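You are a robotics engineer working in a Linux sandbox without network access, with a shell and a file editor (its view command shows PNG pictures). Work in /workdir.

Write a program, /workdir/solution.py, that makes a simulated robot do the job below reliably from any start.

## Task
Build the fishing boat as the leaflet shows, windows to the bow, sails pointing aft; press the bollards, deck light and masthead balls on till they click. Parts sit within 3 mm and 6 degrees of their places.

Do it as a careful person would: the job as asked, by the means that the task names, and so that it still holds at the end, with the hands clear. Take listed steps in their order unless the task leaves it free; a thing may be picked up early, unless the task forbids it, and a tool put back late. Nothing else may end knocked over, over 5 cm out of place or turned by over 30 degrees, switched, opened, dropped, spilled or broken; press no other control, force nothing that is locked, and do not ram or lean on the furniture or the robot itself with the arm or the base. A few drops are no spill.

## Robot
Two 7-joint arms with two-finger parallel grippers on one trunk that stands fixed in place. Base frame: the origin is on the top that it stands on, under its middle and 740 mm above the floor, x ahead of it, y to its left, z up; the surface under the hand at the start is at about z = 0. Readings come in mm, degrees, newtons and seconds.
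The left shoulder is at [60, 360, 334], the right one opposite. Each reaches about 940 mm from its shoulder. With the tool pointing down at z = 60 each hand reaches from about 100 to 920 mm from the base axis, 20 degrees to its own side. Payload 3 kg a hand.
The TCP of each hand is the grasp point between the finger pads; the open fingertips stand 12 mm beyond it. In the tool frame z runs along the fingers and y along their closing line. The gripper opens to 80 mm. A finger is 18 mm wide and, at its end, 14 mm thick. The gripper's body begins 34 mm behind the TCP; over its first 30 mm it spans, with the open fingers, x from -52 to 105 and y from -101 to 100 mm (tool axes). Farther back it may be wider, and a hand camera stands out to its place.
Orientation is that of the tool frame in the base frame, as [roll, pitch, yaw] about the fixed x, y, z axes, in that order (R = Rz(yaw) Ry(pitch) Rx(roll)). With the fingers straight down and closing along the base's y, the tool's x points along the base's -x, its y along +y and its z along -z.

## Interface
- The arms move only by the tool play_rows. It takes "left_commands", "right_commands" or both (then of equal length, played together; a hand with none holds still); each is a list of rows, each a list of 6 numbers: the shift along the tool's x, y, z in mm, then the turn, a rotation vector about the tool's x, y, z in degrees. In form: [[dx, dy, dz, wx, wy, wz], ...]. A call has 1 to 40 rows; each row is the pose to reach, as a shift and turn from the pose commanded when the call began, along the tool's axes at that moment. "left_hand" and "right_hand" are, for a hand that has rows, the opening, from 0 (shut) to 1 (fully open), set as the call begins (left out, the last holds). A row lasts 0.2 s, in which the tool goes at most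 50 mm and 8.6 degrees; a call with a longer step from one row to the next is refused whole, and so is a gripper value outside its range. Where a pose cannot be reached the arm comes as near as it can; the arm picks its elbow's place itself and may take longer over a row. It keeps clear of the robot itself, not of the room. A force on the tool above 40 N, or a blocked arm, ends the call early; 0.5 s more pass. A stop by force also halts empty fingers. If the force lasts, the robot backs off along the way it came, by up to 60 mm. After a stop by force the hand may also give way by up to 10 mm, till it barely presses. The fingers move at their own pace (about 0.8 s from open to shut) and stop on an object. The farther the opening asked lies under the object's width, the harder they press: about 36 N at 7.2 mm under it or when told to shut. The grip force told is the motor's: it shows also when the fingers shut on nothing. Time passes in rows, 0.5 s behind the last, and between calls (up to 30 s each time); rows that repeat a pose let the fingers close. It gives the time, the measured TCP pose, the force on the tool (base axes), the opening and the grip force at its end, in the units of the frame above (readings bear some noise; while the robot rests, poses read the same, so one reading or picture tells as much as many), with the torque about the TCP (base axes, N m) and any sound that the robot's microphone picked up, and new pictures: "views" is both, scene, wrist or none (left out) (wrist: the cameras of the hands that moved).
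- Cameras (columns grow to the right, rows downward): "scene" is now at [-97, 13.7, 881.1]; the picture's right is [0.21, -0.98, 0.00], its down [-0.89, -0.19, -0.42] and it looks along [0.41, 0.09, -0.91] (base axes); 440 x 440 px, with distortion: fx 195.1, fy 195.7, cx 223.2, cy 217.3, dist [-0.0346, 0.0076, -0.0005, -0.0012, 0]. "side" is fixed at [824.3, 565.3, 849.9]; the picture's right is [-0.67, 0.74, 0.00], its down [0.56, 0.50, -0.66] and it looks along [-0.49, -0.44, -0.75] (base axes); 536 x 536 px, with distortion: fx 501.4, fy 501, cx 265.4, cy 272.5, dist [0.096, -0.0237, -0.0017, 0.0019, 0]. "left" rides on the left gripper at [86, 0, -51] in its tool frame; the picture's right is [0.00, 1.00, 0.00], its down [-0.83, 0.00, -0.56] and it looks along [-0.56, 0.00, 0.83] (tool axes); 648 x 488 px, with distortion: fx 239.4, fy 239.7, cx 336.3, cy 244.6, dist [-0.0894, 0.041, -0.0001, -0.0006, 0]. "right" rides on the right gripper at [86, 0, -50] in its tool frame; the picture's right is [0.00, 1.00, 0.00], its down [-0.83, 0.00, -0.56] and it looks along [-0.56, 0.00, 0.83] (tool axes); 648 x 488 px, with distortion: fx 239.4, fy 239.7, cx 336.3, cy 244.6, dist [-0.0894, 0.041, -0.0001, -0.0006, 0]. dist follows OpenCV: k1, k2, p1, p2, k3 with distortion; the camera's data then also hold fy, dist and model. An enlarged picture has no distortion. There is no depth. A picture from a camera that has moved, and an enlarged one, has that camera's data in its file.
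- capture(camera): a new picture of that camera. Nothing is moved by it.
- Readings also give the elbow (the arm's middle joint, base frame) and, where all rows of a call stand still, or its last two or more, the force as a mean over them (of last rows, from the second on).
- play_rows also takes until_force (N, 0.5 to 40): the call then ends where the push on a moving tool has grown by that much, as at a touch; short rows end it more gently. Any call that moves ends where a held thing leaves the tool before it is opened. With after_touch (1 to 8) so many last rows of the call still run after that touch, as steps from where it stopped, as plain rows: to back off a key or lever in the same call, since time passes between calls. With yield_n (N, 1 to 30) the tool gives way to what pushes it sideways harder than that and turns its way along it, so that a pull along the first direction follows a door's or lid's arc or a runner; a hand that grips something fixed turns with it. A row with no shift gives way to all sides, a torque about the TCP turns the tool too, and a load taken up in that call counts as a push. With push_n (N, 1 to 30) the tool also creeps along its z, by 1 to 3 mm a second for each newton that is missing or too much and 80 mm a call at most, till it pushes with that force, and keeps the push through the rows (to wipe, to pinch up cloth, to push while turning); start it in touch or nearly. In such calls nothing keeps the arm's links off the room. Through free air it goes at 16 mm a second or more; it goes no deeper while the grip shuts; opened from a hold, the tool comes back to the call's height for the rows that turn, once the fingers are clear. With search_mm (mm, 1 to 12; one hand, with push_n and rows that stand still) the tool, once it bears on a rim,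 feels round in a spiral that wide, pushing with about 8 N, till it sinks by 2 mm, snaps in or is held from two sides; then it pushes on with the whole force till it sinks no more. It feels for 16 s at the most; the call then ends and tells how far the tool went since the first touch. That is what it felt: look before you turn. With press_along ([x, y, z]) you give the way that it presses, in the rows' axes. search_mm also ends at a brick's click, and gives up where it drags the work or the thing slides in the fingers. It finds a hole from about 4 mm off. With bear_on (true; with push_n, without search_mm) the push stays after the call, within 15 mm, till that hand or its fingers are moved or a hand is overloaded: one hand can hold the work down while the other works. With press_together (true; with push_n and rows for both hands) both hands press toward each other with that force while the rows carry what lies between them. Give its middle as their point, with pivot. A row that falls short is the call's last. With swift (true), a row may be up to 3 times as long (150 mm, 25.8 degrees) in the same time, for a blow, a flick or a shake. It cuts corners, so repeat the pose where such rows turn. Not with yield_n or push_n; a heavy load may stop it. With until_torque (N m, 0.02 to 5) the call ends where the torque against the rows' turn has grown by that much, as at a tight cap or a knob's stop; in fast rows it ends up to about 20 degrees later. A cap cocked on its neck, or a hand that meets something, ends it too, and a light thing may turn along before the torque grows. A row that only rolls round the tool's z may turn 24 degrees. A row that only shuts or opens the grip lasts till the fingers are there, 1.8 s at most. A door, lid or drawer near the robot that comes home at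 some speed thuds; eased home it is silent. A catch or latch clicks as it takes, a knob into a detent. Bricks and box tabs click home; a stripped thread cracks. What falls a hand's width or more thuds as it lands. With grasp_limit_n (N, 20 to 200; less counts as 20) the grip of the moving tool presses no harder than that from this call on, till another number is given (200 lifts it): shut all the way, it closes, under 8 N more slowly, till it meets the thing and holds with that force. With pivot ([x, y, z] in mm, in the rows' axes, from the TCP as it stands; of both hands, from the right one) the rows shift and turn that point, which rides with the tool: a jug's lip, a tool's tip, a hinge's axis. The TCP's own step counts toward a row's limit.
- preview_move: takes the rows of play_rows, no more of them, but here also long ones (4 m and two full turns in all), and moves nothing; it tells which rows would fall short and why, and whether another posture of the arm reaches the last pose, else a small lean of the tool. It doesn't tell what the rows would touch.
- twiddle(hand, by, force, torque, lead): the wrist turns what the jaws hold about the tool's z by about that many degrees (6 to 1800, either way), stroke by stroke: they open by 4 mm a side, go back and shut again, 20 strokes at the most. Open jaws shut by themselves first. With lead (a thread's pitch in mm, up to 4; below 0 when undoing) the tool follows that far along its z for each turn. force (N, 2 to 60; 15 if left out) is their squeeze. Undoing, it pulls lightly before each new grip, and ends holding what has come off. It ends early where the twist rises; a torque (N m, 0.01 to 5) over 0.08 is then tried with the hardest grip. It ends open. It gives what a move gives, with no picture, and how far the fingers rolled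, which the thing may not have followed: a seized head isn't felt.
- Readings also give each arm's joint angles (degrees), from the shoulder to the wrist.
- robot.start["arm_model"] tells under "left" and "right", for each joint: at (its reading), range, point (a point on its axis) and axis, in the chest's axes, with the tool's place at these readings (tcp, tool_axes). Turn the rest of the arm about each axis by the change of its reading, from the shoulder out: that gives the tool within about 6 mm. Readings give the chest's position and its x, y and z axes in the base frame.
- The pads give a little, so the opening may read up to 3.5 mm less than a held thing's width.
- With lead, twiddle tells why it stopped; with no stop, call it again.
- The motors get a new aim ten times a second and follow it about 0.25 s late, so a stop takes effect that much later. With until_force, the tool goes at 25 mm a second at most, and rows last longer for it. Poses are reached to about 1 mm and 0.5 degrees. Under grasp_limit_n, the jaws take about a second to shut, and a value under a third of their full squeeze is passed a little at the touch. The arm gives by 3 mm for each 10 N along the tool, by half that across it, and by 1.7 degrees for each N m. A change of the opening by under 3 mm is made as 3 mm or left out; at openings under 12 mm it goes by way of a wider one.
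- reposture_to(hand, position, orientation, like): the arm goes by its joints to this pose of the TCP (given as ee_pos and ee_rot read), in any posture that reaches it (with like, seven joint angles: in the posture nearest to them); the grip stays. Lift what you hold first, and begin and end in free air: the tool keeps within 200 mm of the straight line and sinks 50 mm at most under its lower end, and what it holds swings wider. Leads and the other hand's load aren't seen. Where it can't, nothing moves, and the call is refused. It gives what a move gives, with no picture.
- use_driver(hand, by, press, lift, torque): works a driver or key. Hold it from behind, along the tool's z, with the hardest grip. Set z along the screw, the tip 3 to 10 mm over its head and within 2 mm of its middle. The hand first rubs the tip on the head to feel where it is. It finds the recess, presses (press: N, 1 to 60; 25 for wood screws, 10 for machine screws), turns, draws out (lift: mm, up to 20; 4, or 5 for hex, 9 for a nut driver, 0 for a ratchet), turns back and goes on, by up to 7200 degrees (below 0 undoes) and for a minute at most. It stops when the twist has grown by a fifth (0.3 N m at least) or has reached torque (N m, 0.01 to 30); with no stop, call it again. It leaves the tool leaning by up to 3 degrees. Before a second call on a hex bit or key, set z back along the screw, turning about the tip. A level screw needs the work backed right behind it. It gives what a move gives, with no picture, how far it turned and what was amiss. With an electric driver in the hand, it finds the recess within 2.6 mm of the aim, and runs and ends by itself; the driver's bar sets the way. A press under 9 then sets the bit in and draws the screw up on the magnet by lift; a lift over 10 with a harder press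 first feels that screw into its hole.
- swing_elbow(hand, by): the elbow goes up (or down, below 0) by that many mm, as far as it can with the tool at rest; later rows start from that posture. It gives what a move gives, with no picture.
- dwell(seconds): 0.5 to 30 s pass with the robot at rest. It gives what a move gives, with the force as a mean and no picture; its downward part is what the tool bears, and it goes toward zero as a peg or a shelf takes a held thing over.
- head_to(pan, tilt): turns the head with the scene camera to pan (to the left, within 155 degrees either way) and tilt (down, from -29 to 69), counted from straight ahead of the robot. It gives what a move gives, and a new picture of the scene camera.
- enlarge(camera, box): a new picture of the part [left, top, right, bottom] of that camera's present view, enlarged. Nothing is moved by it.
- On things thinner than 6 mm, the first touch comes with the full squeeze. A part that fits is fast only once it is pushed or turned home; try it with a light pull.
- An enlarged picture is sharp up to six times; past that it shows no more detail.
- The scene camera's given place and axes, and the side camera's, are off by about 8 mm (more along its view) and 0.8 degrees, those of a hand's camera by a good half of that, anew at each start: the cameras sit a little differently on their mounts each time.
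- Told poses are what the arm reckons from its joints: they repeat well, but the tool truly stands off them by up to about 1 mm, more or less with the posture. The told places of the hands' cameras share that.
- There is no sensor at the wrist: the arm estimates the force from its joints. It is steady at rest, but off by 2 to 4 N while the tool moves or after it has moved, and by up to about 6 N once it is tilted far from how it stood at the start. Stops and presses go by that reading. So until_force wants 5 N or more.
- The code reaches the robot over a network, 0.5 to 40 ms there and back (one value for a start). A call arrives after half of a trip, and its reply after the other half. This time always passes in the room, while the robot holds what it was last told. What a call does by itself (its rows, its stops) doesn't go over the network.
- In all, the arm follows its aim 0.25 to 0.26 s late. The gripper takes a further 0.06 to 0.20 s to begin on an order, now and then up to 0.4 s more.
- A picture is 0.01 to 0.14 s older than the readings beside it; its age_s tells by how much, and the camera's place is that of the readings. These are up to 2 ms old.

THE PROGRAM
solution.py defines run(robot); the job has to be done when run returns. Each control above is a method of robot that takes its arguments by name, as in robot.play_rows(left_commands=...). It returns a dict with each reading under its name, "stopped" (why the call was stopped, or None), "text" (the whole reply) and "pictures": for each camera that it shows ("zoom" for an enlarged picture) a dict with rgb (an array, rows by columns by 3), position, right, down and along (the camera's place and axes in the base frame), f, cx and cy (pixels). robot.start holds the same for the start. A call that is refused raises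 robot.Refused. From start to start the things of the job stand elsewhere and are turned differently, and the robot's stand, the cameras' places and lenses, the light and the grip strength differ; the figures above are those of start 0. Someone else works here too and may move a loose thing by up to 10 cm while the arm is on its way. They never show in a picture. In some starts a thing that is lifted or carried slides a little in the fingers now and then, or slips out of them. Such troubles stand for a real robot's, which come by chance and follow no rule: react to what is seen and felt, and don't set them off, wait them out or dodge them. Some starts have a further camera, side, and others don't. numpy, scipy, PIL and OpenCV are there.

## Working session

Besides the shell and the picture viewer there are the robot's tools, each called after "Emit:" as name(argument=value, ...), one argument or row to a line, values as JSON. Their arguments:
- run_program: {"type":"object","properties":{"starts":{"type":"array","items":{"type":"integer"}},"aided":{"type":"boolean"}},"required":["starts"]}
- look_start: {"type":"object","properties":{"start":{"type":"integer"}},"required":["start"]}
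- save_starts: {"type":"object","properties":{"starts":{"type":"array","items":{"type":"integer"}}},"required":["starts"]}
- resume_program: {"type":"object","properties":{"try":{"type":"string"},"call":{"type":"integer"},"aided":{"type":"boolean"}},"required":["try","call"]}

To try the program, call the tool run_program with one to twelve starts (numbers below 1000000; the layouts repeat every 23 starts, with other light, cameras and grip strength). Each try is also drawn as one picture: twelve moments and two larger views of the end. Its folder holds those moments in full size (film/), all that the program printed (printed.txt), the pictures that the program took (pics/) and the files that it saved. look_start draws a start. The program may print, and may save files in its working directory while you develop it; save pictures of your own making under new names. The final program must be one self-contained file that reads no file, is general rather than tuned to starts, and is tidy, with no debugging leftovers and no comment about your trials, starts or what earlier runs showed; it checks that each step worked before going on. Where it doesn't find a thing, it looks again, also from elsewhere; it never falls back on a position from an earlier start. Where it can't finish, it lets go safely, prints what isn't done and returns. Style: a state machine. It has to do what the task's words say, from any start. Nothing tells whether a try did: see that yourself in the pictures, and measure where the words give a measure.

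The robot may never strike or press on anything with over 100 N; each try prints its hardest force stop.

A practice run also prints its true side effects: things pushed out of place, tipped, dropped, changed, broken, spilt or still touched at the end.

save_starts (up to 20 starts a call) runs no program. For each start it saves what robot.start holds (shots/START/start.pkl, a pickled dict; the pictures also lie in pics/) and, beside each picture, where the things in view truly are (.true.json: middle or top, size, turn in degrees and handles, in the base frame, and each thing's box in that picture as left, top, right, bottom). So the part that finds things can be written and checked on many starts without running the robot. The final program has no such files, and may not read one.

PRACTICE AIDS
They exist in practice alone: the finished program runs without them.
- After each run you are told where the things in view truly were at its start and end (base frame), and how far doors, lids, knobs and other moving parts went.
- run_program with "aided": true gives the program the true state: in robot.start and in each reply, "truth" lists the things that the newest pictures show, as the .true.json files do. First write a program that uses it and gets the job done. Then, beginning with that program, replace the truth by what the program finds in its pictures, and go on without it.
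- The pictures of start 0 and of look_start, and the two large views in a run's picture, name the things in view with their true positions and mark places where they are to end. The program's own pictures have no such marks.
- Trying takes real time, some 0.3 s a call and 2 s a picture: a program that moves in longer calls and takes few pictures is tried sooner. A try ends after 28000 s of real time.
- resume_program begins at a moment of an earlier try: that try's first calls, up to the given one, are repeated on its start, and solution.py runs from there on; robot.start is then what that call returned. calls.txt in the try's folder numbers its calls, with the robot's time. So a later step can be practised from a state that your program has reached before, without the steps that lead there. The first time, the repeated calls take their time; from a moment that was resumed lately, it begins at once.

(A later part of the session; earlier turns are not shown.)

View /workdir/runs/045_start1012/film.png

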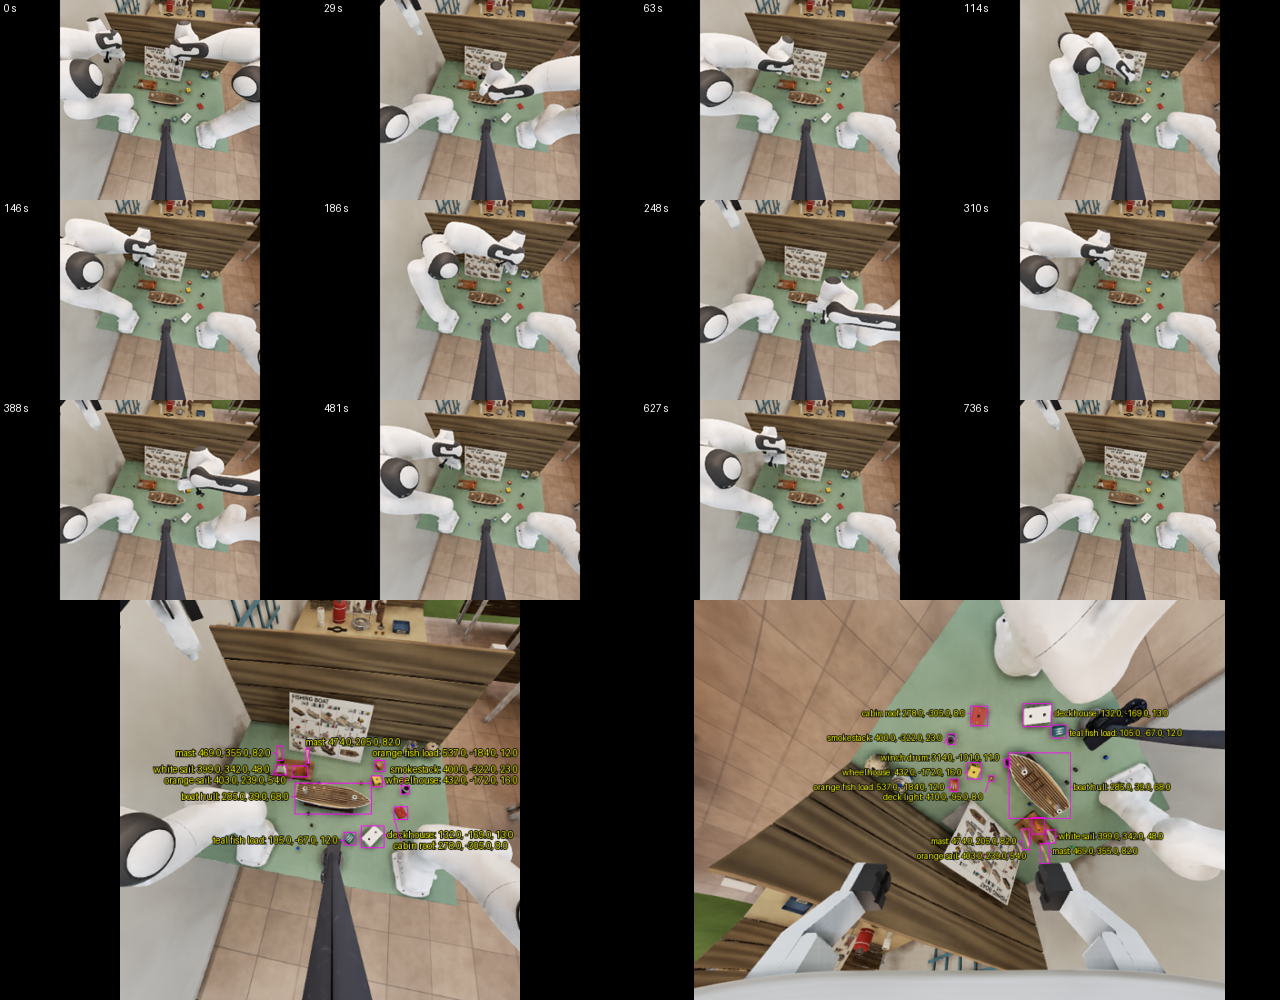

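```bash
cd /workdir && sed -n 130,600p src/i_scout.py
```

```text
class Scout:
    """Keeps the world up to date from the cameras' pictures."""

    def __init__(self, robot, world):
        self.robot, self.world = robot, world
        self.axes = np.arange(-100.0, 900, 10), np.arange(-850.0, 850, 10)
        self.cells = grid(*self.axes, [0.0])
        self.seen = np.zeros(len(self.cells), bool)     # cells of the table that a camera has had in free view
        self.bare = np.zeros(len(self.cells), bool)     # those that showed the table's own colour
        self.searched = np.zeros(len(self.cells), bool)     # those that a hand's camera has seen from near by
        self.strangers = []                             # spots that were looked at closely and are no part
        self.tumbled = set()                            # the kinds of parts that may lie any way up
        self.lost = set()                               # the steps whose parts have gone missing
        self.head_correction = np.eye(4)

    def balanced(self, view, green=TABLE_GREEN):
        """Balances a wide picture by the table in it."""
        some = self.cells[::7][self.world.on_table(self.cells[::7], 80)]
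        some = some[view.shows(some, self.world.screens(), 10)]
        return view.balance(np.median(view.sample(view.rgb, some), 0) if len(some) > 25 else green)

    def head_view(self, picture):
        view = View(picture, self.head_correction)
        view.robot = [self.world.beads(arm) for arm in self.world.arms]
        return self.balanced(view)

    def head_zoom(self):
        """The table as the head sees it, enlarged."""
        whole = View(self.robot.start["pictures"]["scene"])
        (near, right), (far, left) = self.world.table
        pixels = whole.project(grid([near + 100, far], [right - 40, left + 40], [0.0]))
        size = whole.size * min(1, np.max(np.ptp(pixels, axis=0) / whole.size))
        corner = np.clip((pixels.min(0) + pixels.max(0) - size) / 2, 0, whole.size - size)
        box = np.r_[corner, corner + size].round().astype(int).tolist()
        return self.head_view(self.robot.enlarge(camera="scene", box=box)["pictures"]["zoom"])

    def measure_table(self, view, reach):
        """Moves the table's far, left and right edges to where its colour ends, if that shows in the picture."""
        table, screens = self.world.table, self.world.screens()
        for corner, axis in ((1, 0), (1, 1), (0, 1)):
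            across = table[corner, axis] + (2 * corner - 1) * span(reach, 2)
            along = np.arange(table[0, 1 - axis] + 100, table[1, 1 - axis] - 30, 15)
            points = grid(along, across, [0.0])[:, [1 - axis, axis, 2]].reshape(len(along), -1, 3)
            green = view.sample(view.mask("table"), points) & view.frames(points, 3)
            green = ndimage.binary_opening(green, np.ones((1, 10)))
            last = len(across) - 1 - green[:, ::-1].argmax(1)
            lines = np.flatnonzero(last < len(across) - 5)
            lines = lines[view.shows(points[lines, last[lines] + 4], screens, 6)]
            ends = across[last[lines]]
            alike = np.abs(ends[:, None] - ends) < 7
            if len(ends) and alike.sum(1).max() >= 7:
                table[corner, axis] = np.median(ends[alike[alike.sum(1).argmax()]])

    def find_furniture(self, view):
        """Finds the hull, the leaflet and the rack anywhere on the table; tells whether all three were there."""
        world = self.world
        middle = np.r_[world.table.mean(0), 0]
        for thing, yaws in ((world.hull, span(177, 6)), (world.leaflet, span(40, 4)), (world.rack, span(177, 6))):
            known = [other for other in (world.hull, world.leaflet) if other.pose is not None and other is not thing]
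            view.screens = [(other.shape, other.pose) for other in known + world.fixtures]
            at, allowed = middle, None if thing is world.leaflet else world.on_table
            for reach in (500, 40):
                poses = [frame(at, yaw) for yaw in yaws]
                matches = sweep(view, thing.shape, thing.kind.colours, poses, reach, allowed)
                at = matches[0][1][:3, 3]
            cover, pose = matches[0]
            pose = search(view, thing.shape, [pose @ frame(yaw=yaw) for yaw in span(5, 1)],
                          grid(span(16, 2), span(16, 2), [0.0]))
            sighting = settle(view, thing.kind, [(cover, pose), *matches])
            if not sighting.credible:
                return False
            thing.put(sighting.pose)
            thing.evidence = 0.0
        world.rack.put(max((world.rack.pose @ frame(yaw=yaw) for yaw in (0, 180)), key=self.rack_likeness(view)))
        return True

    def rack_likeness(self, view):
        """A measure of how well the rack, with what it holds, agrees with the picture in a given pose."""
        riders = self.world.riders(self.world.rack)

        def likeness(pose):
            on_rack = [np.eye(4), *(rider.local for rider in riders[1:])]
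            return fit([(view, rider.shape) for rider in riders],
                       lambda x: [inverse(view.pose) @ pose @ nudge(x) @ local for local in on_rack],
                       (3, 3, 1e-3, 1e-3, 1e-3, 2), (3, 2))[1]

        return likeness

    def realign(self, view, hull):
        """Takes the hull's pose as a hand's camera has measured it, and corrects the head's findings by that."""
        error = (hull[:3, 3] - self.world.hull.pose[:3, 3]) * [1, 1, 0]
        view.pose = shifted(view.pose, error)
        self.head_correction = inverse(view.told) @ view.pose
        self.world.hull.put(hull)
        self.world.table += error[:2]
        for thing in (self.world.rack, self.world.leaflet):
            thing.put(shifted(thing.pose, error))

    def track(self, view, thing):
        """Measures one of the large things anew. None: too little of it is in view; else whether it was there."""
        things, shape = self.world.laden(thing)
        view.screens = self.world.screens(things)
        points = carry(thing.pose, Sight(view, shape, inverse(view.pose) @ thing.pose).points)
        if len(points) < 100 or np.linalg.eigvalsh(np.cov(points[:, :2].T))[0] < 18 ** 2:
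            return None
        before = refine([view], shape, thing.pose, (0.5, 0.5, 0, 0, 0, 0.2), (2, 2))[1]
        reach, yaws = (14, span(2, 1)) if thing.evidence else (22, span(16, 1))
        shifts, turned = grid(span(reach, 2), span(reach, 2), [0.0]), [thing.pose @ frame(yaw=yaw) for yaw in yaws]
        pose = search(view, shape, turned, shifts, nearness(shifts, 0.14 / reach))
        pose, share = refine([view], shape, pose, ON_TABLE, (4, 3, 2))
        evidence = share * len(points)
        seen = view.project(carry(pose @ inverse(thing.pose), points)) - view.project(points)
        moved = share > max(0.45, before + 0.1) and (before < 0.4 or np.abs(seen).max(1).mean() > 2.5)
        if moved and (evidence > 0.8 * thing.evidence or (share > 0.65 and evidence > 250)):
            thing.put(pose)
            thing.evidence = evidence
        thing.evidence = max(thing.evidence, before * len(points))
        return max(share, before) > 0.3

    def note_bare(self, view):
        """Notes which cells the picture shows bare; returns those that it shows from well above."""
        rays = self.cells - view.eye
        shown = np.flatnonzero(np.linalg.norm(rays[:, :2], axis=1) < -1.2 * rays[:, 2])
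        shown = shown[view.shows(self.cells[shown], self.world.screens(self.world.clutter), 6)]
        self.seen[shown] = True
        self.bare[shown] |= view.sample(view.mask("table"), self.cells[shown])
        return shown

    def next_target(self, hints):
        """The point of the table that is most worth a look, or None once all of it has been searched.

        hints: (point, how far round it a missing part may well be).
        """
        world = self.world
        left = np.flatnonzero(~self.searched & world.on_table(self.cells, 20) & (self.cells[:, 0] > 0))
        laden = [*world.riders(world.hull), *world.riders(world.rack)] if self.missing() else []
        left = left[~screened(4000 * UP, self.cells[left], world.screens(laden), 8)]
        if not len(left):
            return None
        worth = np.zeros(len(self.cells))
        for point, reach in hints:
            away = np.linalg.norm(self.cells[left] - point * [1, 1, 0], axis=1)
            worth[left] += reach ** -2 / (1 + (away / reach) ** 4)
        worth *= np.where(self.bare, 1, 5)
        worth = ndimage.gaussian_filter(worth.reshape(len(self.axes[0]), -1), 7).ravel()
        target = self.cells[left[worth[left].argmax()]]
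        self.searched |= np.linalg.norm(self.cells - target, axis=1) < 45
        return target

    def start_over(self):
        """Forgets where it has looked."""
        self.searched[:] = False
        self.strangers = []

    def map_clutter(self):
        """Takes what covers the table and is nothing known for an obstacle, and trusts the rest to be free."""
        world = self.world
        covered = np.flatnonzero(self.seen & ~self.bare & world.on_table(self.cells, 15))
        covered = covered[~screened(4000 * UP, self.cells[covered], world.screens(world.clutter), 22)]
        image = np.isin(np.arange(len(self.cells)), covered).reshape(len(self.axes[0]), -1)
        labels, count = ndimage.label(ndimage.binary_opening(image, np.ones((3, 3))))
        world.clutter = []
        for label in range(1, count + 1):
            points = (self.cells[labels.ravel() == label, None, :2] + grid([-8, 8], [-8, 8])).reshape(-1, 2)
            outline = cv2.convexHull(points.astype(np.float32))[:, 0]
            world.clutter.append(fixture([prism(outline, 0, min(110.0, 1.5 * np.ptp(points, axis=0).max()))]))
        world.unknown = 0.0

    def loose(self, hand=None):
        """The parts that are not on the rack, on the boat or in that hand."""
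        return [part for part in self.world.parts.values()
                if part.parent is None and (hand is None or part is not hand.load)]

    def missing(self):
        """The steps whose parts have been lost and not found again."""
        return [step for step in STEPS if step in self.lost and self.world.parts[step].pose is None]

    def forget_moved(self, view, hand):
        """Forgets the place of a loose part where the picture shows the bare table instead."""
        for part in self.loose(hand):
            if part.pose is not None and np.linalg.norm(part.pose[:3, 3] - view.eye) < 450:
                points = carry(part.pose, (part.shape.corners + part.shape.middle) / 2)
                shown = view.shows(points, self.world.screens([part]), 3)
                if shown.mean() > 0.7 and view.sample(view.mask("table"), points[shown]).mean() > 0.8:
                    part.local = None

    def patches(self, view, foreign, floor, counts):
        """A halved picture's patches of a part's size, of the floor's points that count: (point, radius)."""
        where = np.argwhere(foreign)
        points = view.ground(2.0 * where[:, ::-1], floor + SPOT_HEIGHT * bool(floor))
        rays = points - view.eye
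        asked = np.linalg.norm(rays[:, :2], axis=1) < -1.6 * rays[:, 2]
        asked[asked] = counts(points[asked])
        asked[asked] = view.shows(points[asked], self.world.screens(), 3.5)
        foreign[tuple(where.T)] = asked
        labels, count = ndimage.label(ndimage.binary_dilation(foreign))
        found = []
        for label in range(1, count + 1):
            pixels = 2.0 * np.argwhere(foreign & (labels == label))[:, ::-1]
            points = view.ground(pixels, floor + SPOT_HEIGHT)
            point = (points.min(0) + points.max(0)) / 2
            pixel = 2 * (point - view.eye) @ view.pose[:3, 2] / view.focal[0]
            breadth = pixel + 4 * np.sqrt(abs(np.linalg.eigvalsh(np.cov(points[:, :2].T, bias=True))[0]))
            radius = np.linalg.norm(points - point, axis=1).max()
            if len(points) * pixel ** 2 > 45 and breadth > 7 and radius < 95 and view.within(pixels, 6).all():
                found.append((point, radius))
        return sorted(found, key=lambda spot: -spot[1])

    def spots(self, view):
        """What may be a part: on the table, anything unknown; on the boat and the rack, a lost part's colour."""
        world = self.world
        found = self.patches(view, ~view.mask("table")[::2, ::2], 0.0, lambda points: world.on_table(points, 8))
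        for step, (thing, floor) in itertools.product(self.missing(), world.floors()):
            coloured = ndimage.binary_opening(view.mask(step.kind.colours[0]), np.ones((4, 4)))[::2, ::2]
            found += self.patches(view, coloured, floor, lambda points, under=thing: screened(
                4000 * UP, points - (SPOT_HEIGHT + 4) * UP, [(under.shape, under.pose)], -2))
        return found

    def rests(self, kind):
        """The ways in which a loose part of that kind may lie."""
        return kind.rests if kind in self.tumbled else kind.usual_rests

    def faced(self, views, part, pose):
        """The pose, turned end for end if the part's tokens say so; in doubt, the way that it was known to stand."""
        kind, ends = part.kind, 2 * (part.kind.flip == UPENDED)
        if not kind.flip or (ends and kind not in self.tumbled):
            return pose
        known = 0 if part.pose is None else 0.1 * round(pose[:3, ends] @ part.pose[:3, ends])
        return kind.flipped(pose) if facing(views, kind, pose) + known < 0 else pose

    def identify(self, hand, point, radius):
        """Looks closely at a spot, and notes the part that lies there; tells whether there was one."""
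        view, floor = hand.look(point, 1.1 * radius + 12), round(point[2] - SPOT_HEIGHT)
        view.screens = self.world.screens([*self.loose(hand), *self.world.clutter])
        around = point + grid(span(radius + 2, 1), span(radius + 2, 1), [0.0])
        around = around[view.shows(around, self.world.screens(self.world.clutter))]
        kinds = [step.kind for step in self.missing()] if floor else [part.kind for part in self.loose(hand)]
        sightings = [examine(view, kind, point, 6 + max(0.4 * kind.shape.radius, radius - 0.7 * kind.shape.radius),
                             self.rests(kind), floor, kind in self.tumbled)
                     for kind in dict.fromkeys(kinds) if view.sample(view.mask(kind.colours[0]), around).sum() > 25]
        best = max(sightings, key=lambda sighting: sighting.score, default=None)
        if best is None or not best.credible or (best.share < 0.45 if floor else ringed(view, best) < 0.6):
            return False
        if best.kind is MAST and best.share < 0.6:      # one long edge will match almost anything
            return False

        def doubt(part):
            """It is the part known to lie there, else a missing one, else the nearest, which has been moved."""
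            return 12 if part.pose is None else gap(part.pose, best.pose)

        part = min((part for part in self.loose(hand) if part.kind is best.kind), key=doubt)
        if doubt(part) < 140:
            part.put(self.faced([view], part, best.pose))
        return doubt(part) < 140

    def look_at_pegs(self, hand, wide):
        """Looks whether a lost part has dropped on to its peg on the rack or on the boat."""
        world = self.world
        for step in self.missing():
            part, homes = world.parts[step], [(world.seat(step), world.hull)]
            for home, parent in homes + ([(world.rack.pose @ frame(step.racked), world.rack)] if step.racked else []):
                top = carry(home, [part.shape.high * UP])
                if part.pose is None and np.linalg.norm(top - wide.eye) < 450 and wide.shows(top, margin=15)[0]:
                    part.put(home, parent)
                    sighting = self.measure_fitted([self.close_view(hand, part, 30)], step, home)
                    if sighting.cover < 0.25 or sighting.share < 0.5:
                        part.local = part.parent = None

    def wide(self, hand):
        view = self.balanced(hand.look(), hand.green)
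        hand.green = view.green
        return view

    def scan(self, hand, view=None):
        """Takes in what a hand's camera shows; tells whether the hull and the rack still stand where they stood."""
        world = self.world
        view = view or self.wide(hand)
        steady = [self.track(view, thing) for thing in (world.hull, world.rack, world.leaflet)]
        if False in steady[:2]:
            return False
        self.measure_table(view, 40)
        self.forget_moved(view, hand)
        self.look_at_pegs(hand, view)
        tried = list(self.strangers)
        spots = self.spots(view)
        while spots:
            point, radius = spots.pop(0)
            if all(np.linalg.norm(point - other) + abs(radius - size) > 8 + size / 4 for other, size in tried):
                tried.append((point, radius))
                if not self.identify(hand, point, radius):
                    self.strangers.append((point, radius))
                elif radius > 20:
                    spots = self.spots(view)
        shown = self.note_bare(view)
        self.searched[shown] |= self.bare[shown]
        return True

    def close_view(self, hand, part, margin=8.0):
        """An enlarged picture of a part, with everything else as screens."""
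        view = hand.look(carry(part.pose, part.shape.corners), margin)
        view.screens = self.world.screens([part, *self.world.clutter])
        return view

    def find_again(self, hand, part):
        """Measures a part from close by; returns the view, or None, forgetting its place, if it isn't there."""
        view = self.close_view(hand, part, 16)
        if part.parent is None:
            lowest = carry(part.pose, part.shape.corners)[:, 2].min()
            rests = sorted(self.rests(part.kind), key=lambda rest: rest[0][2, :3] @ part.pose[2, :3] < 0.7)
            floor = min([0.0, *(top for _, top in self.world.floors())], key=lambda top: abs(top - lowest))
            sighting = examine(view, part.kind, carry(part.pose, part.shape.middle), 12, rests, floor,
                               part.kind in self.tumbled)
            pose, found = self.faced([view], part, sighting.pose), sighting.credible
        else:
            yaws = span(24 if part.kind.period else 0, 3)
            pose = search(view, part.shape, [part.pose @ frame(yaw=yaw) for yaw in yaws],
                          grid(span(4, 0.5), span(4, 0.5), [0.0]), 1 / (1 + 0.01 * np.sqrt(np.abs(yaws))[:, None]))
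            pose, share = refine([view], part.shape, pose, (1, 1, 0.3, 1, 1, 3 if part.kind.period else 0))
            found = share > 0.35
        if not found:
            part.local = part.parent = None
            return None
        part.put(pose, part.parent)
        return view

    @staticmethod
    def triangulate(views, part, pose):
        """A part's pose, height included, from views at several distances; None if the last shows it gone."""
        turn = 3 if part.kind.period or lean_of(pose) > 45 else 0
        lean = 0.05 if part.parent is None else 1.0
        pose, _ = refine(views, part.shape, pose, (1.5, 1.5, 1, lean, lean, turn), (8, 5, 3, 2, 2), part.shape.middle)
        hidden = edge_count(views[-1], part.shape, pose) < 30
        share = refine(views[-1:], part.shape, pose, (0.7, 0.7, 0.7, 0, 0, 0), (8, 4, 2))[1]
        return pose if hidden or share > 0.25 else None

    def measure_grip(self, hand, pressed=False):
        """Looks at the held part, since it may have sagged or swung between the pads, or been pressed up.

        A small part that has slid towards the camera looks much as if it had sagged, which is far likelier.
        """
        view, part = self.close_view(hand, hand.load), hand.load
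        shape, before = part.shape, part.pose
        pads = view.tool @ PAD_MIDDLE
        level = unit(np.cross(pads[:3, 1], UP))
        pads[:3, :3] = np.c_[level, pads[:3, 1], np.cross(level, pads[:3, 1])]
        size, lever = min(shape.radius / 40, 1) ** 2, max(0.4, shape.radius / 45)
        swings, twists = span(20 * size, 1 / lever), span(15 * part.kind.swivels, 1.5)
        slides = grid(span(8 * size, 0.5), [0], span(5, 0.5) + (4.5 if pressed else -3))
        turns = np.r_[lever * swings / size, 0.3 * twists]
        odds = 1 / (1 + 0.04 * np.hypot(np.hypot(slides[:, 0] / size, 0.5 * slides[:, 2]), turns[:, None]))
        poses = [*(pads @ frame(rotation=spin([0, swing, 0])) @ inverse(pads) @ before for swing in swings),
                 *(before @ frame(yaw=twist) for twist in twists)]
        spread = (0.4 * size, 0.5, 0.4, 0.5 * size, size, 2 if part.kind.swivels else 0.5 if part.kind.period else 0.01)
        guesses = [before, search(view, shape, poses, slides @ pads[:3, :3].T, odds)]
        if size == 1:
            top, moved_top = (carry(pose, shape.corners)[:, 2].max() for pose in guesses)
            sags = np.outer(np.arange(-2, top - pads[2, 3] + 5), -UP)
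            poses = [shifted(guesses[1], sag + (top - moved_top) * UP) for sag in sags]
            guesses.append(search(view, shape, poses, np.zeros((1, 3)), nearness(sags, 0.008)[:, None]))
        needed = 0.0
        for pose, widths in zip(guesses, ((4, 3, 2), (6, 4, 3, 2), (4, 3, 2))):
            x, share = fit([(view, shape)], lambda y: [inverse(view.pose) @ pads @ nudge(y) @ inverse(pads) @ pose],
                           spread, widths)
            if share >= needed:
                hand.grip, needed = inverse(pads @ nudge(x) @ inverse(pads) @ pose) @ view.tool, max(share + 0.08, 0.4)
        hand.stand(view.tool)

    def measure_seat(self, hand, step, wide):
        """The pose in which the held part will sit, from the hull or from the part that is to carry it."""
        world = self.world
        view = hand.look(carry(world.hull.pose, np.add(step.seat, step.slide * UP)), 0.6 * step.kind.shape.radius + 20)
        things, boat = world.laden(world.hull)
        wide.screens = view.screens = world.screens(things)
        hull, _ = refine([wide], boat, world.hull.pose, (2, 2, 1, 0.1, 0.1, 1), (3, 2, 2), step.seat)
        shifts = grid(span(5, 0.5), span(5, 0.5), [0.0])
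        hull = search(view, boat, [hull], shifts, nearness(shifts, 0.05))
        view.screens = world.screens([world.hull])
        world.hull.put(refine([view], HULL.shape, hull, (0.3, 0.3, 0, 0, 0, 0), (4, 3, 2))[0])
        if step.on:
            carrier = world.parts[step.on]
            carrier.local = frame(step.on.seat, yaw_of(carrier.local))
            if step.kind is BALL:
                self.measure_lean(view, step.on)
            wide.screens = view.screens = world.screens([carrier])
            spread = (0.5, 0.5, 0.3, 0.1, 0.1, 2) if carrier.kind.period else (0.2, 0.2, 0.1, 0.7, 0.7, 0)
            carrier.put(refine([wide, view], carrier.shape, carrier.pose, spread, (10, 7, 5, 3, 2, 2))[0], world.hull)
        return world.seat(step)

    def measure_lean(self, view, mast):
        """Finds how far its sail's weight has pulled a mast aft, in the play of the socket."""
        world, rigging = self.world, next(step for step in STEPS if step.on is mast and step.racked)
        bottom, canvas = rigging.seat[2] - mast.seat[2], world.parts[rigging]
        shape = rigged_mast_shape(bottom, bottom + canvas.shape.high[2])
        view.screens = world.screens([world.parts[mast], canvas])
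        leans = grid(span(2.25, 0.75), span(2.25, 0.75), [0.0])
        poses = [world.hull.pose @ frame(mast.seat, rotation=spin(lean - [0, RAKE, 0])) for lean in leans]
        pose = search(view, shape, poses, grid(span(0.8, 0.4), span(0.8, 0.4), [0.0]), nearness(leans, 0.04)[:, None])
        pose, _ = refine([view], shape, pose, (0.3, 0.3, 0.1, 0.5, 0.5, 0), (5, 3, 2))
        world.parts[mast].put(pose, world.hull)
        canvas.put(pose @ frame(bottom * UP, yaw_of(canvas.local)), world.hull)

    def measure_fitted(self, views, step, seat):
        """Fits a part to the pictures: in that seat, unless it clearly stands proud, turned or tipped."""
        part, kind, shape = self.world.parts[step], step.kind, step.kind.shape
        seat = aligned(kind, seat, part.pose)
        yaws, heights = span(180 if kind.period == 360 else 0, 3), np.arange(0, min(step.slide, 25) + 2, 0.5)
        odds = 1 / (1 + np.hypot(0.01 * heights, np.minimum(0.004 * np.abs(yaws), 0.05)[:, None]))
        turned = [seat @ frame(yaw=yaw) @ frame(rotation=spin([0, -RAKE * kind.swivels, 0])) for yaw in yaws]
        poses = [search(views[-1], shape, turned, np.zeros((1, 3)), odds[:, :1]) if kind.swivels else seat,
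                 search(views[-1], shape, turned, np.outer(heights, UP), odds)]
        if step.racked or step.on:
            poses = [leaning(views[-1], kind, pose) for pose in poses]
        for axis in () if kind.pegged else circle(1, 0, count=4):
            tipped = [frame(rotation=spin(axis * lean)) for lean in range(7, 21, 2)]
            tipped = [seat @ shifted(pose, -carry(pose, shape.corners)[:, 2].min() * UP) for pose in tipped]
            poses.append(search(views[-1], shape, tipped, np.outer(span(4, 0.5), seat[:3, :3] @ np.cross(axis, UP))))
        sightings = []
        for pose in [part.pose] * (len(views) - 1) + poses:
            pose, _ = refine(views, shape, pose, (0.4, 0.4, 0.5, 0.4, 0.4, 2 if kind.period else 0))
            shares = [refine([view], shape, pose, (0.4, 0.4, 0.2, 0, 0, 0), (4, 2))[1] for view in views]
            shown = [edge_count(view, shape, pose) + 1e-3 for view in views]
            sightings.append(Sighting(kind, pose, coverage(views, kind, pose), np.average(shares, weights=shown)))
        best = sightings[np.argmax([sighting.score + 0.15 * (k < len(views)) for k, sighting in enumerate(sightings)])]
        part.put(self.faced(views, part, best.pose), part.parent)
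        return best


def calibrate(hand, hull, hull_views, finger_views):
    """Finds how the hand's camera truly sits, from pictures of the hull and of the open fingers.

    Returns the hull's pose, or None if the pictures don't agree.
    """
    seen = []
    for view in hull_views:
        pose = search(view, HULL.shape, [hull @ frame(yaw=yaw) for yaw in span(3, 1)],
                      grid(span(36, 2), span(36, 2), span(12, 6)))
        seen.append(inverse(view.pose) @ refine([view], HULL.shape, pose, (5, 5, 5, 1, 1, 2))[0])
    start = hull_views[0].pose @ seen[0]
    start = frame(start[:3, 3] * [1, 1, 0], yaw_of(start))
    hull_pairs = [(view, HULL.shape) for view in hull_views]
    finger_pairs = [(view, FINGER) for view in finger_views for _ in range(2)]

    def hulls(x):
        return [inverse(view.told @ nudge(x)) @ start @ nudge(x[6:]) for view in hull_views]

    def fingers(x):
        return [inverse(hand.mount @ nudge(x)) @ frame(x[12:15]) @ pose
                for pose in finger_poses(80 + x[15])] * len(finger_views)

    def misses(x, tips=()):
        corners = HULL.shape.corners[::25]
        return np.concatenate([x / spread,
                               *((carry(a, corners) - carry(b, corners)).ravel() for a, b in zip(hulls(x), seen)),
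                               *(300 * (unit(finger[:3, 3]) - unit(tip)) for finger, tip in zip(fingers(x), tips))])

    spread = np.array([6, 6, 6, 1, 1, 1, 10, 10, 0.7, 0.1, 0.1, 3, 0.35, 0.35, 0.35, 0.4])
    x = least_squares(misses, np.zeros(len(spread)), loss="soft_l1").x
    tips = []
    for (view, _), finger in zip(finger_pairs, fingers(x)):
        view.robot = []
        shifts = grid(span(10, 0.4), span(10, 0.4), [0.0]) @ view.pose[:3, :3].T
        tips.append(carry(inverse(view.pose), search(view, FINGER, [view.pose @ finger], shifts)[:3, 3]))
    x = least_squares(misses, x, loss="soft_l1", args=(tips,)).x
    x, _ = fit(hull_pairs + finger_pairs, lambda y: hulls(y) + fingers(y), spread, (6, 5, 4, 3, 2, 2), x)
    checks = [*zip(hull_pairs, hulls(x)), *zip(finger_pairs, fingers(x))]
    shares = [fit([pair], lambda _, pose=pose: [pose], [1.0], (2,))[1] for pair, pose in checks]
    if min(min(shares[:len(hull_pairs)]), np.median(shares[len(hull_pairs):])) < 0.4:
        return None
    hand.correction, hand.mount = nudge(x), frame(-x[12:15]) @ hand.mount
    pose = start @ nudge(x[6:])
    return frame(pose[:3, 3] * [1, 1, 0], yaw_of(pose))
```

```bash
cd /workdir && ls runs/045_start1012/pics | sed -n 40,50p; cat runs/045_start1012/pics/$(ls runs/045_start1012/pics | grep json | sed -n 30p); cat dev/ev.py
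```

```text
028_zoom.png
030_zoom.json
030_zoom.png
031_zoom.json
031_zoom.png
032_zoom.json
032_zoom.png
033_zoom.json
033_zoom.png
039_left.json
039_left.png
{"position": [329.2, -32.0, 287.4], "right": [-0.8644, -0.5028, 0.0043], "down": [-0.4503, 0.778, 0.4382], "along": [-0.2236, 0.3769, -0.8989], "f": 359.6, "cx": 319.0, "cy": 103.4, "age_s": 0.127}# offline access to the looks of a run: looks(RUN) -> events; stage(e) -> (builder, hand, view) as at that look
import sys,io,os,collections; A=sys.argv[1:]; sys.argv=['x']; exec(open('/workdir/dev/replay.py').read().split("if __name__")[0])
LOG=io.StringIO()
class R: n=0; t=0; f=None
REC=R
calls_of=functools.cache(calls_of)
def runs(*specs): return [f'{int(d.split("/")[-1][:3])}_{d.split("start")[-1]}' for s in specs for d in sorted(glob.glob(f'/workdir/runs/{int(s.split("_")[0]):03d}_start{(s+"_*").split("_")[1]}'))]
@functools.cache
def looks(run):
    f=open(rundir(run)+'/events.pkl','rb'); out=[]
    while True:
        try: out.append(dict(pickle.load(f),run=run))
        except EOFError: return out
def at(run,call): return next(e for e in looks(run) if e['call']==call)
@functools.cache
def builder(run):
    F=Fake(run); F.by={c[0]:c for c in F.c}; b=Builder(F); b.fake=F; return b
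class One:
    Refused=Exception
    def __init__(s,r): s.r=r
    def __getattr__(s,n): return lambda **k:s.r
def stage(e):
    b=builder(e['run']); W=b.world; by=restore(W,e); b.by=by
    for h in b.hands.values():
        d=e['hands'][h.name]; h.correction,h.mount,h.green=(np.array(d[k]) for k in('correction','mount','green'))
        h.load=by.get(d['load']); h.grip=None if d['grip'] is None else np.array(d['grip']); W.postures[h.arm]=np.array(d['q']); W.openings[h.arm]=e['open'][h.name]
    b.todo=[s for s in STEPS if s.name not in e['done']]; b.scout.tumbled={s.kind for s in STEPS if s.name in e['tumbled']}
    h=next(h for h in b.hands.values() if h.name==e['by']); r=with_pics(e['run'],e['call'],b.fake.by[e['call']][3])
    h.robot=One(r); h.pose=np.eye(4)
    v=_look(h,*(() if h.name in r['pictures'] else (np.array([0.,0,200]),50))).balance(e['green']); v.call=e['call']
    return b,h,v
def truth_at(run,call):
    c=[c for c in calls_of(run) if c[0]<=call and isinstance(c[3],dict) and c[3].get('truth')]; return c[-1][3]['truth']
def crop(v,shape,poses,S=300,label='',grow=.62):
    px=v.project(carry(poses[0],shape.corners)); c=(px.min(0)+px.max(0))/2; r=np.ptp(px,axis=0).max()*grow; sc=min(S/2/r,6)
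    im=draw(v,[(shape,p) for p in poses],sc)
    im=cv2.getRectSubPix(im,(S,S),tuple((c*sc).tolist())); cv2.putText(im,label,(3,14),0,.45,(255,255,0),1); return im
def sheet(ims,cols,path='/workdir/v/a.png'):
    ims=list(ims)
    while len(ims)%cols: ims.append(0*ims[0])
    cv2.imwrite(path,np.vstack([np.hstack(ims[i:i+cols]) for i in range(0,len(ims),cols)]))
```

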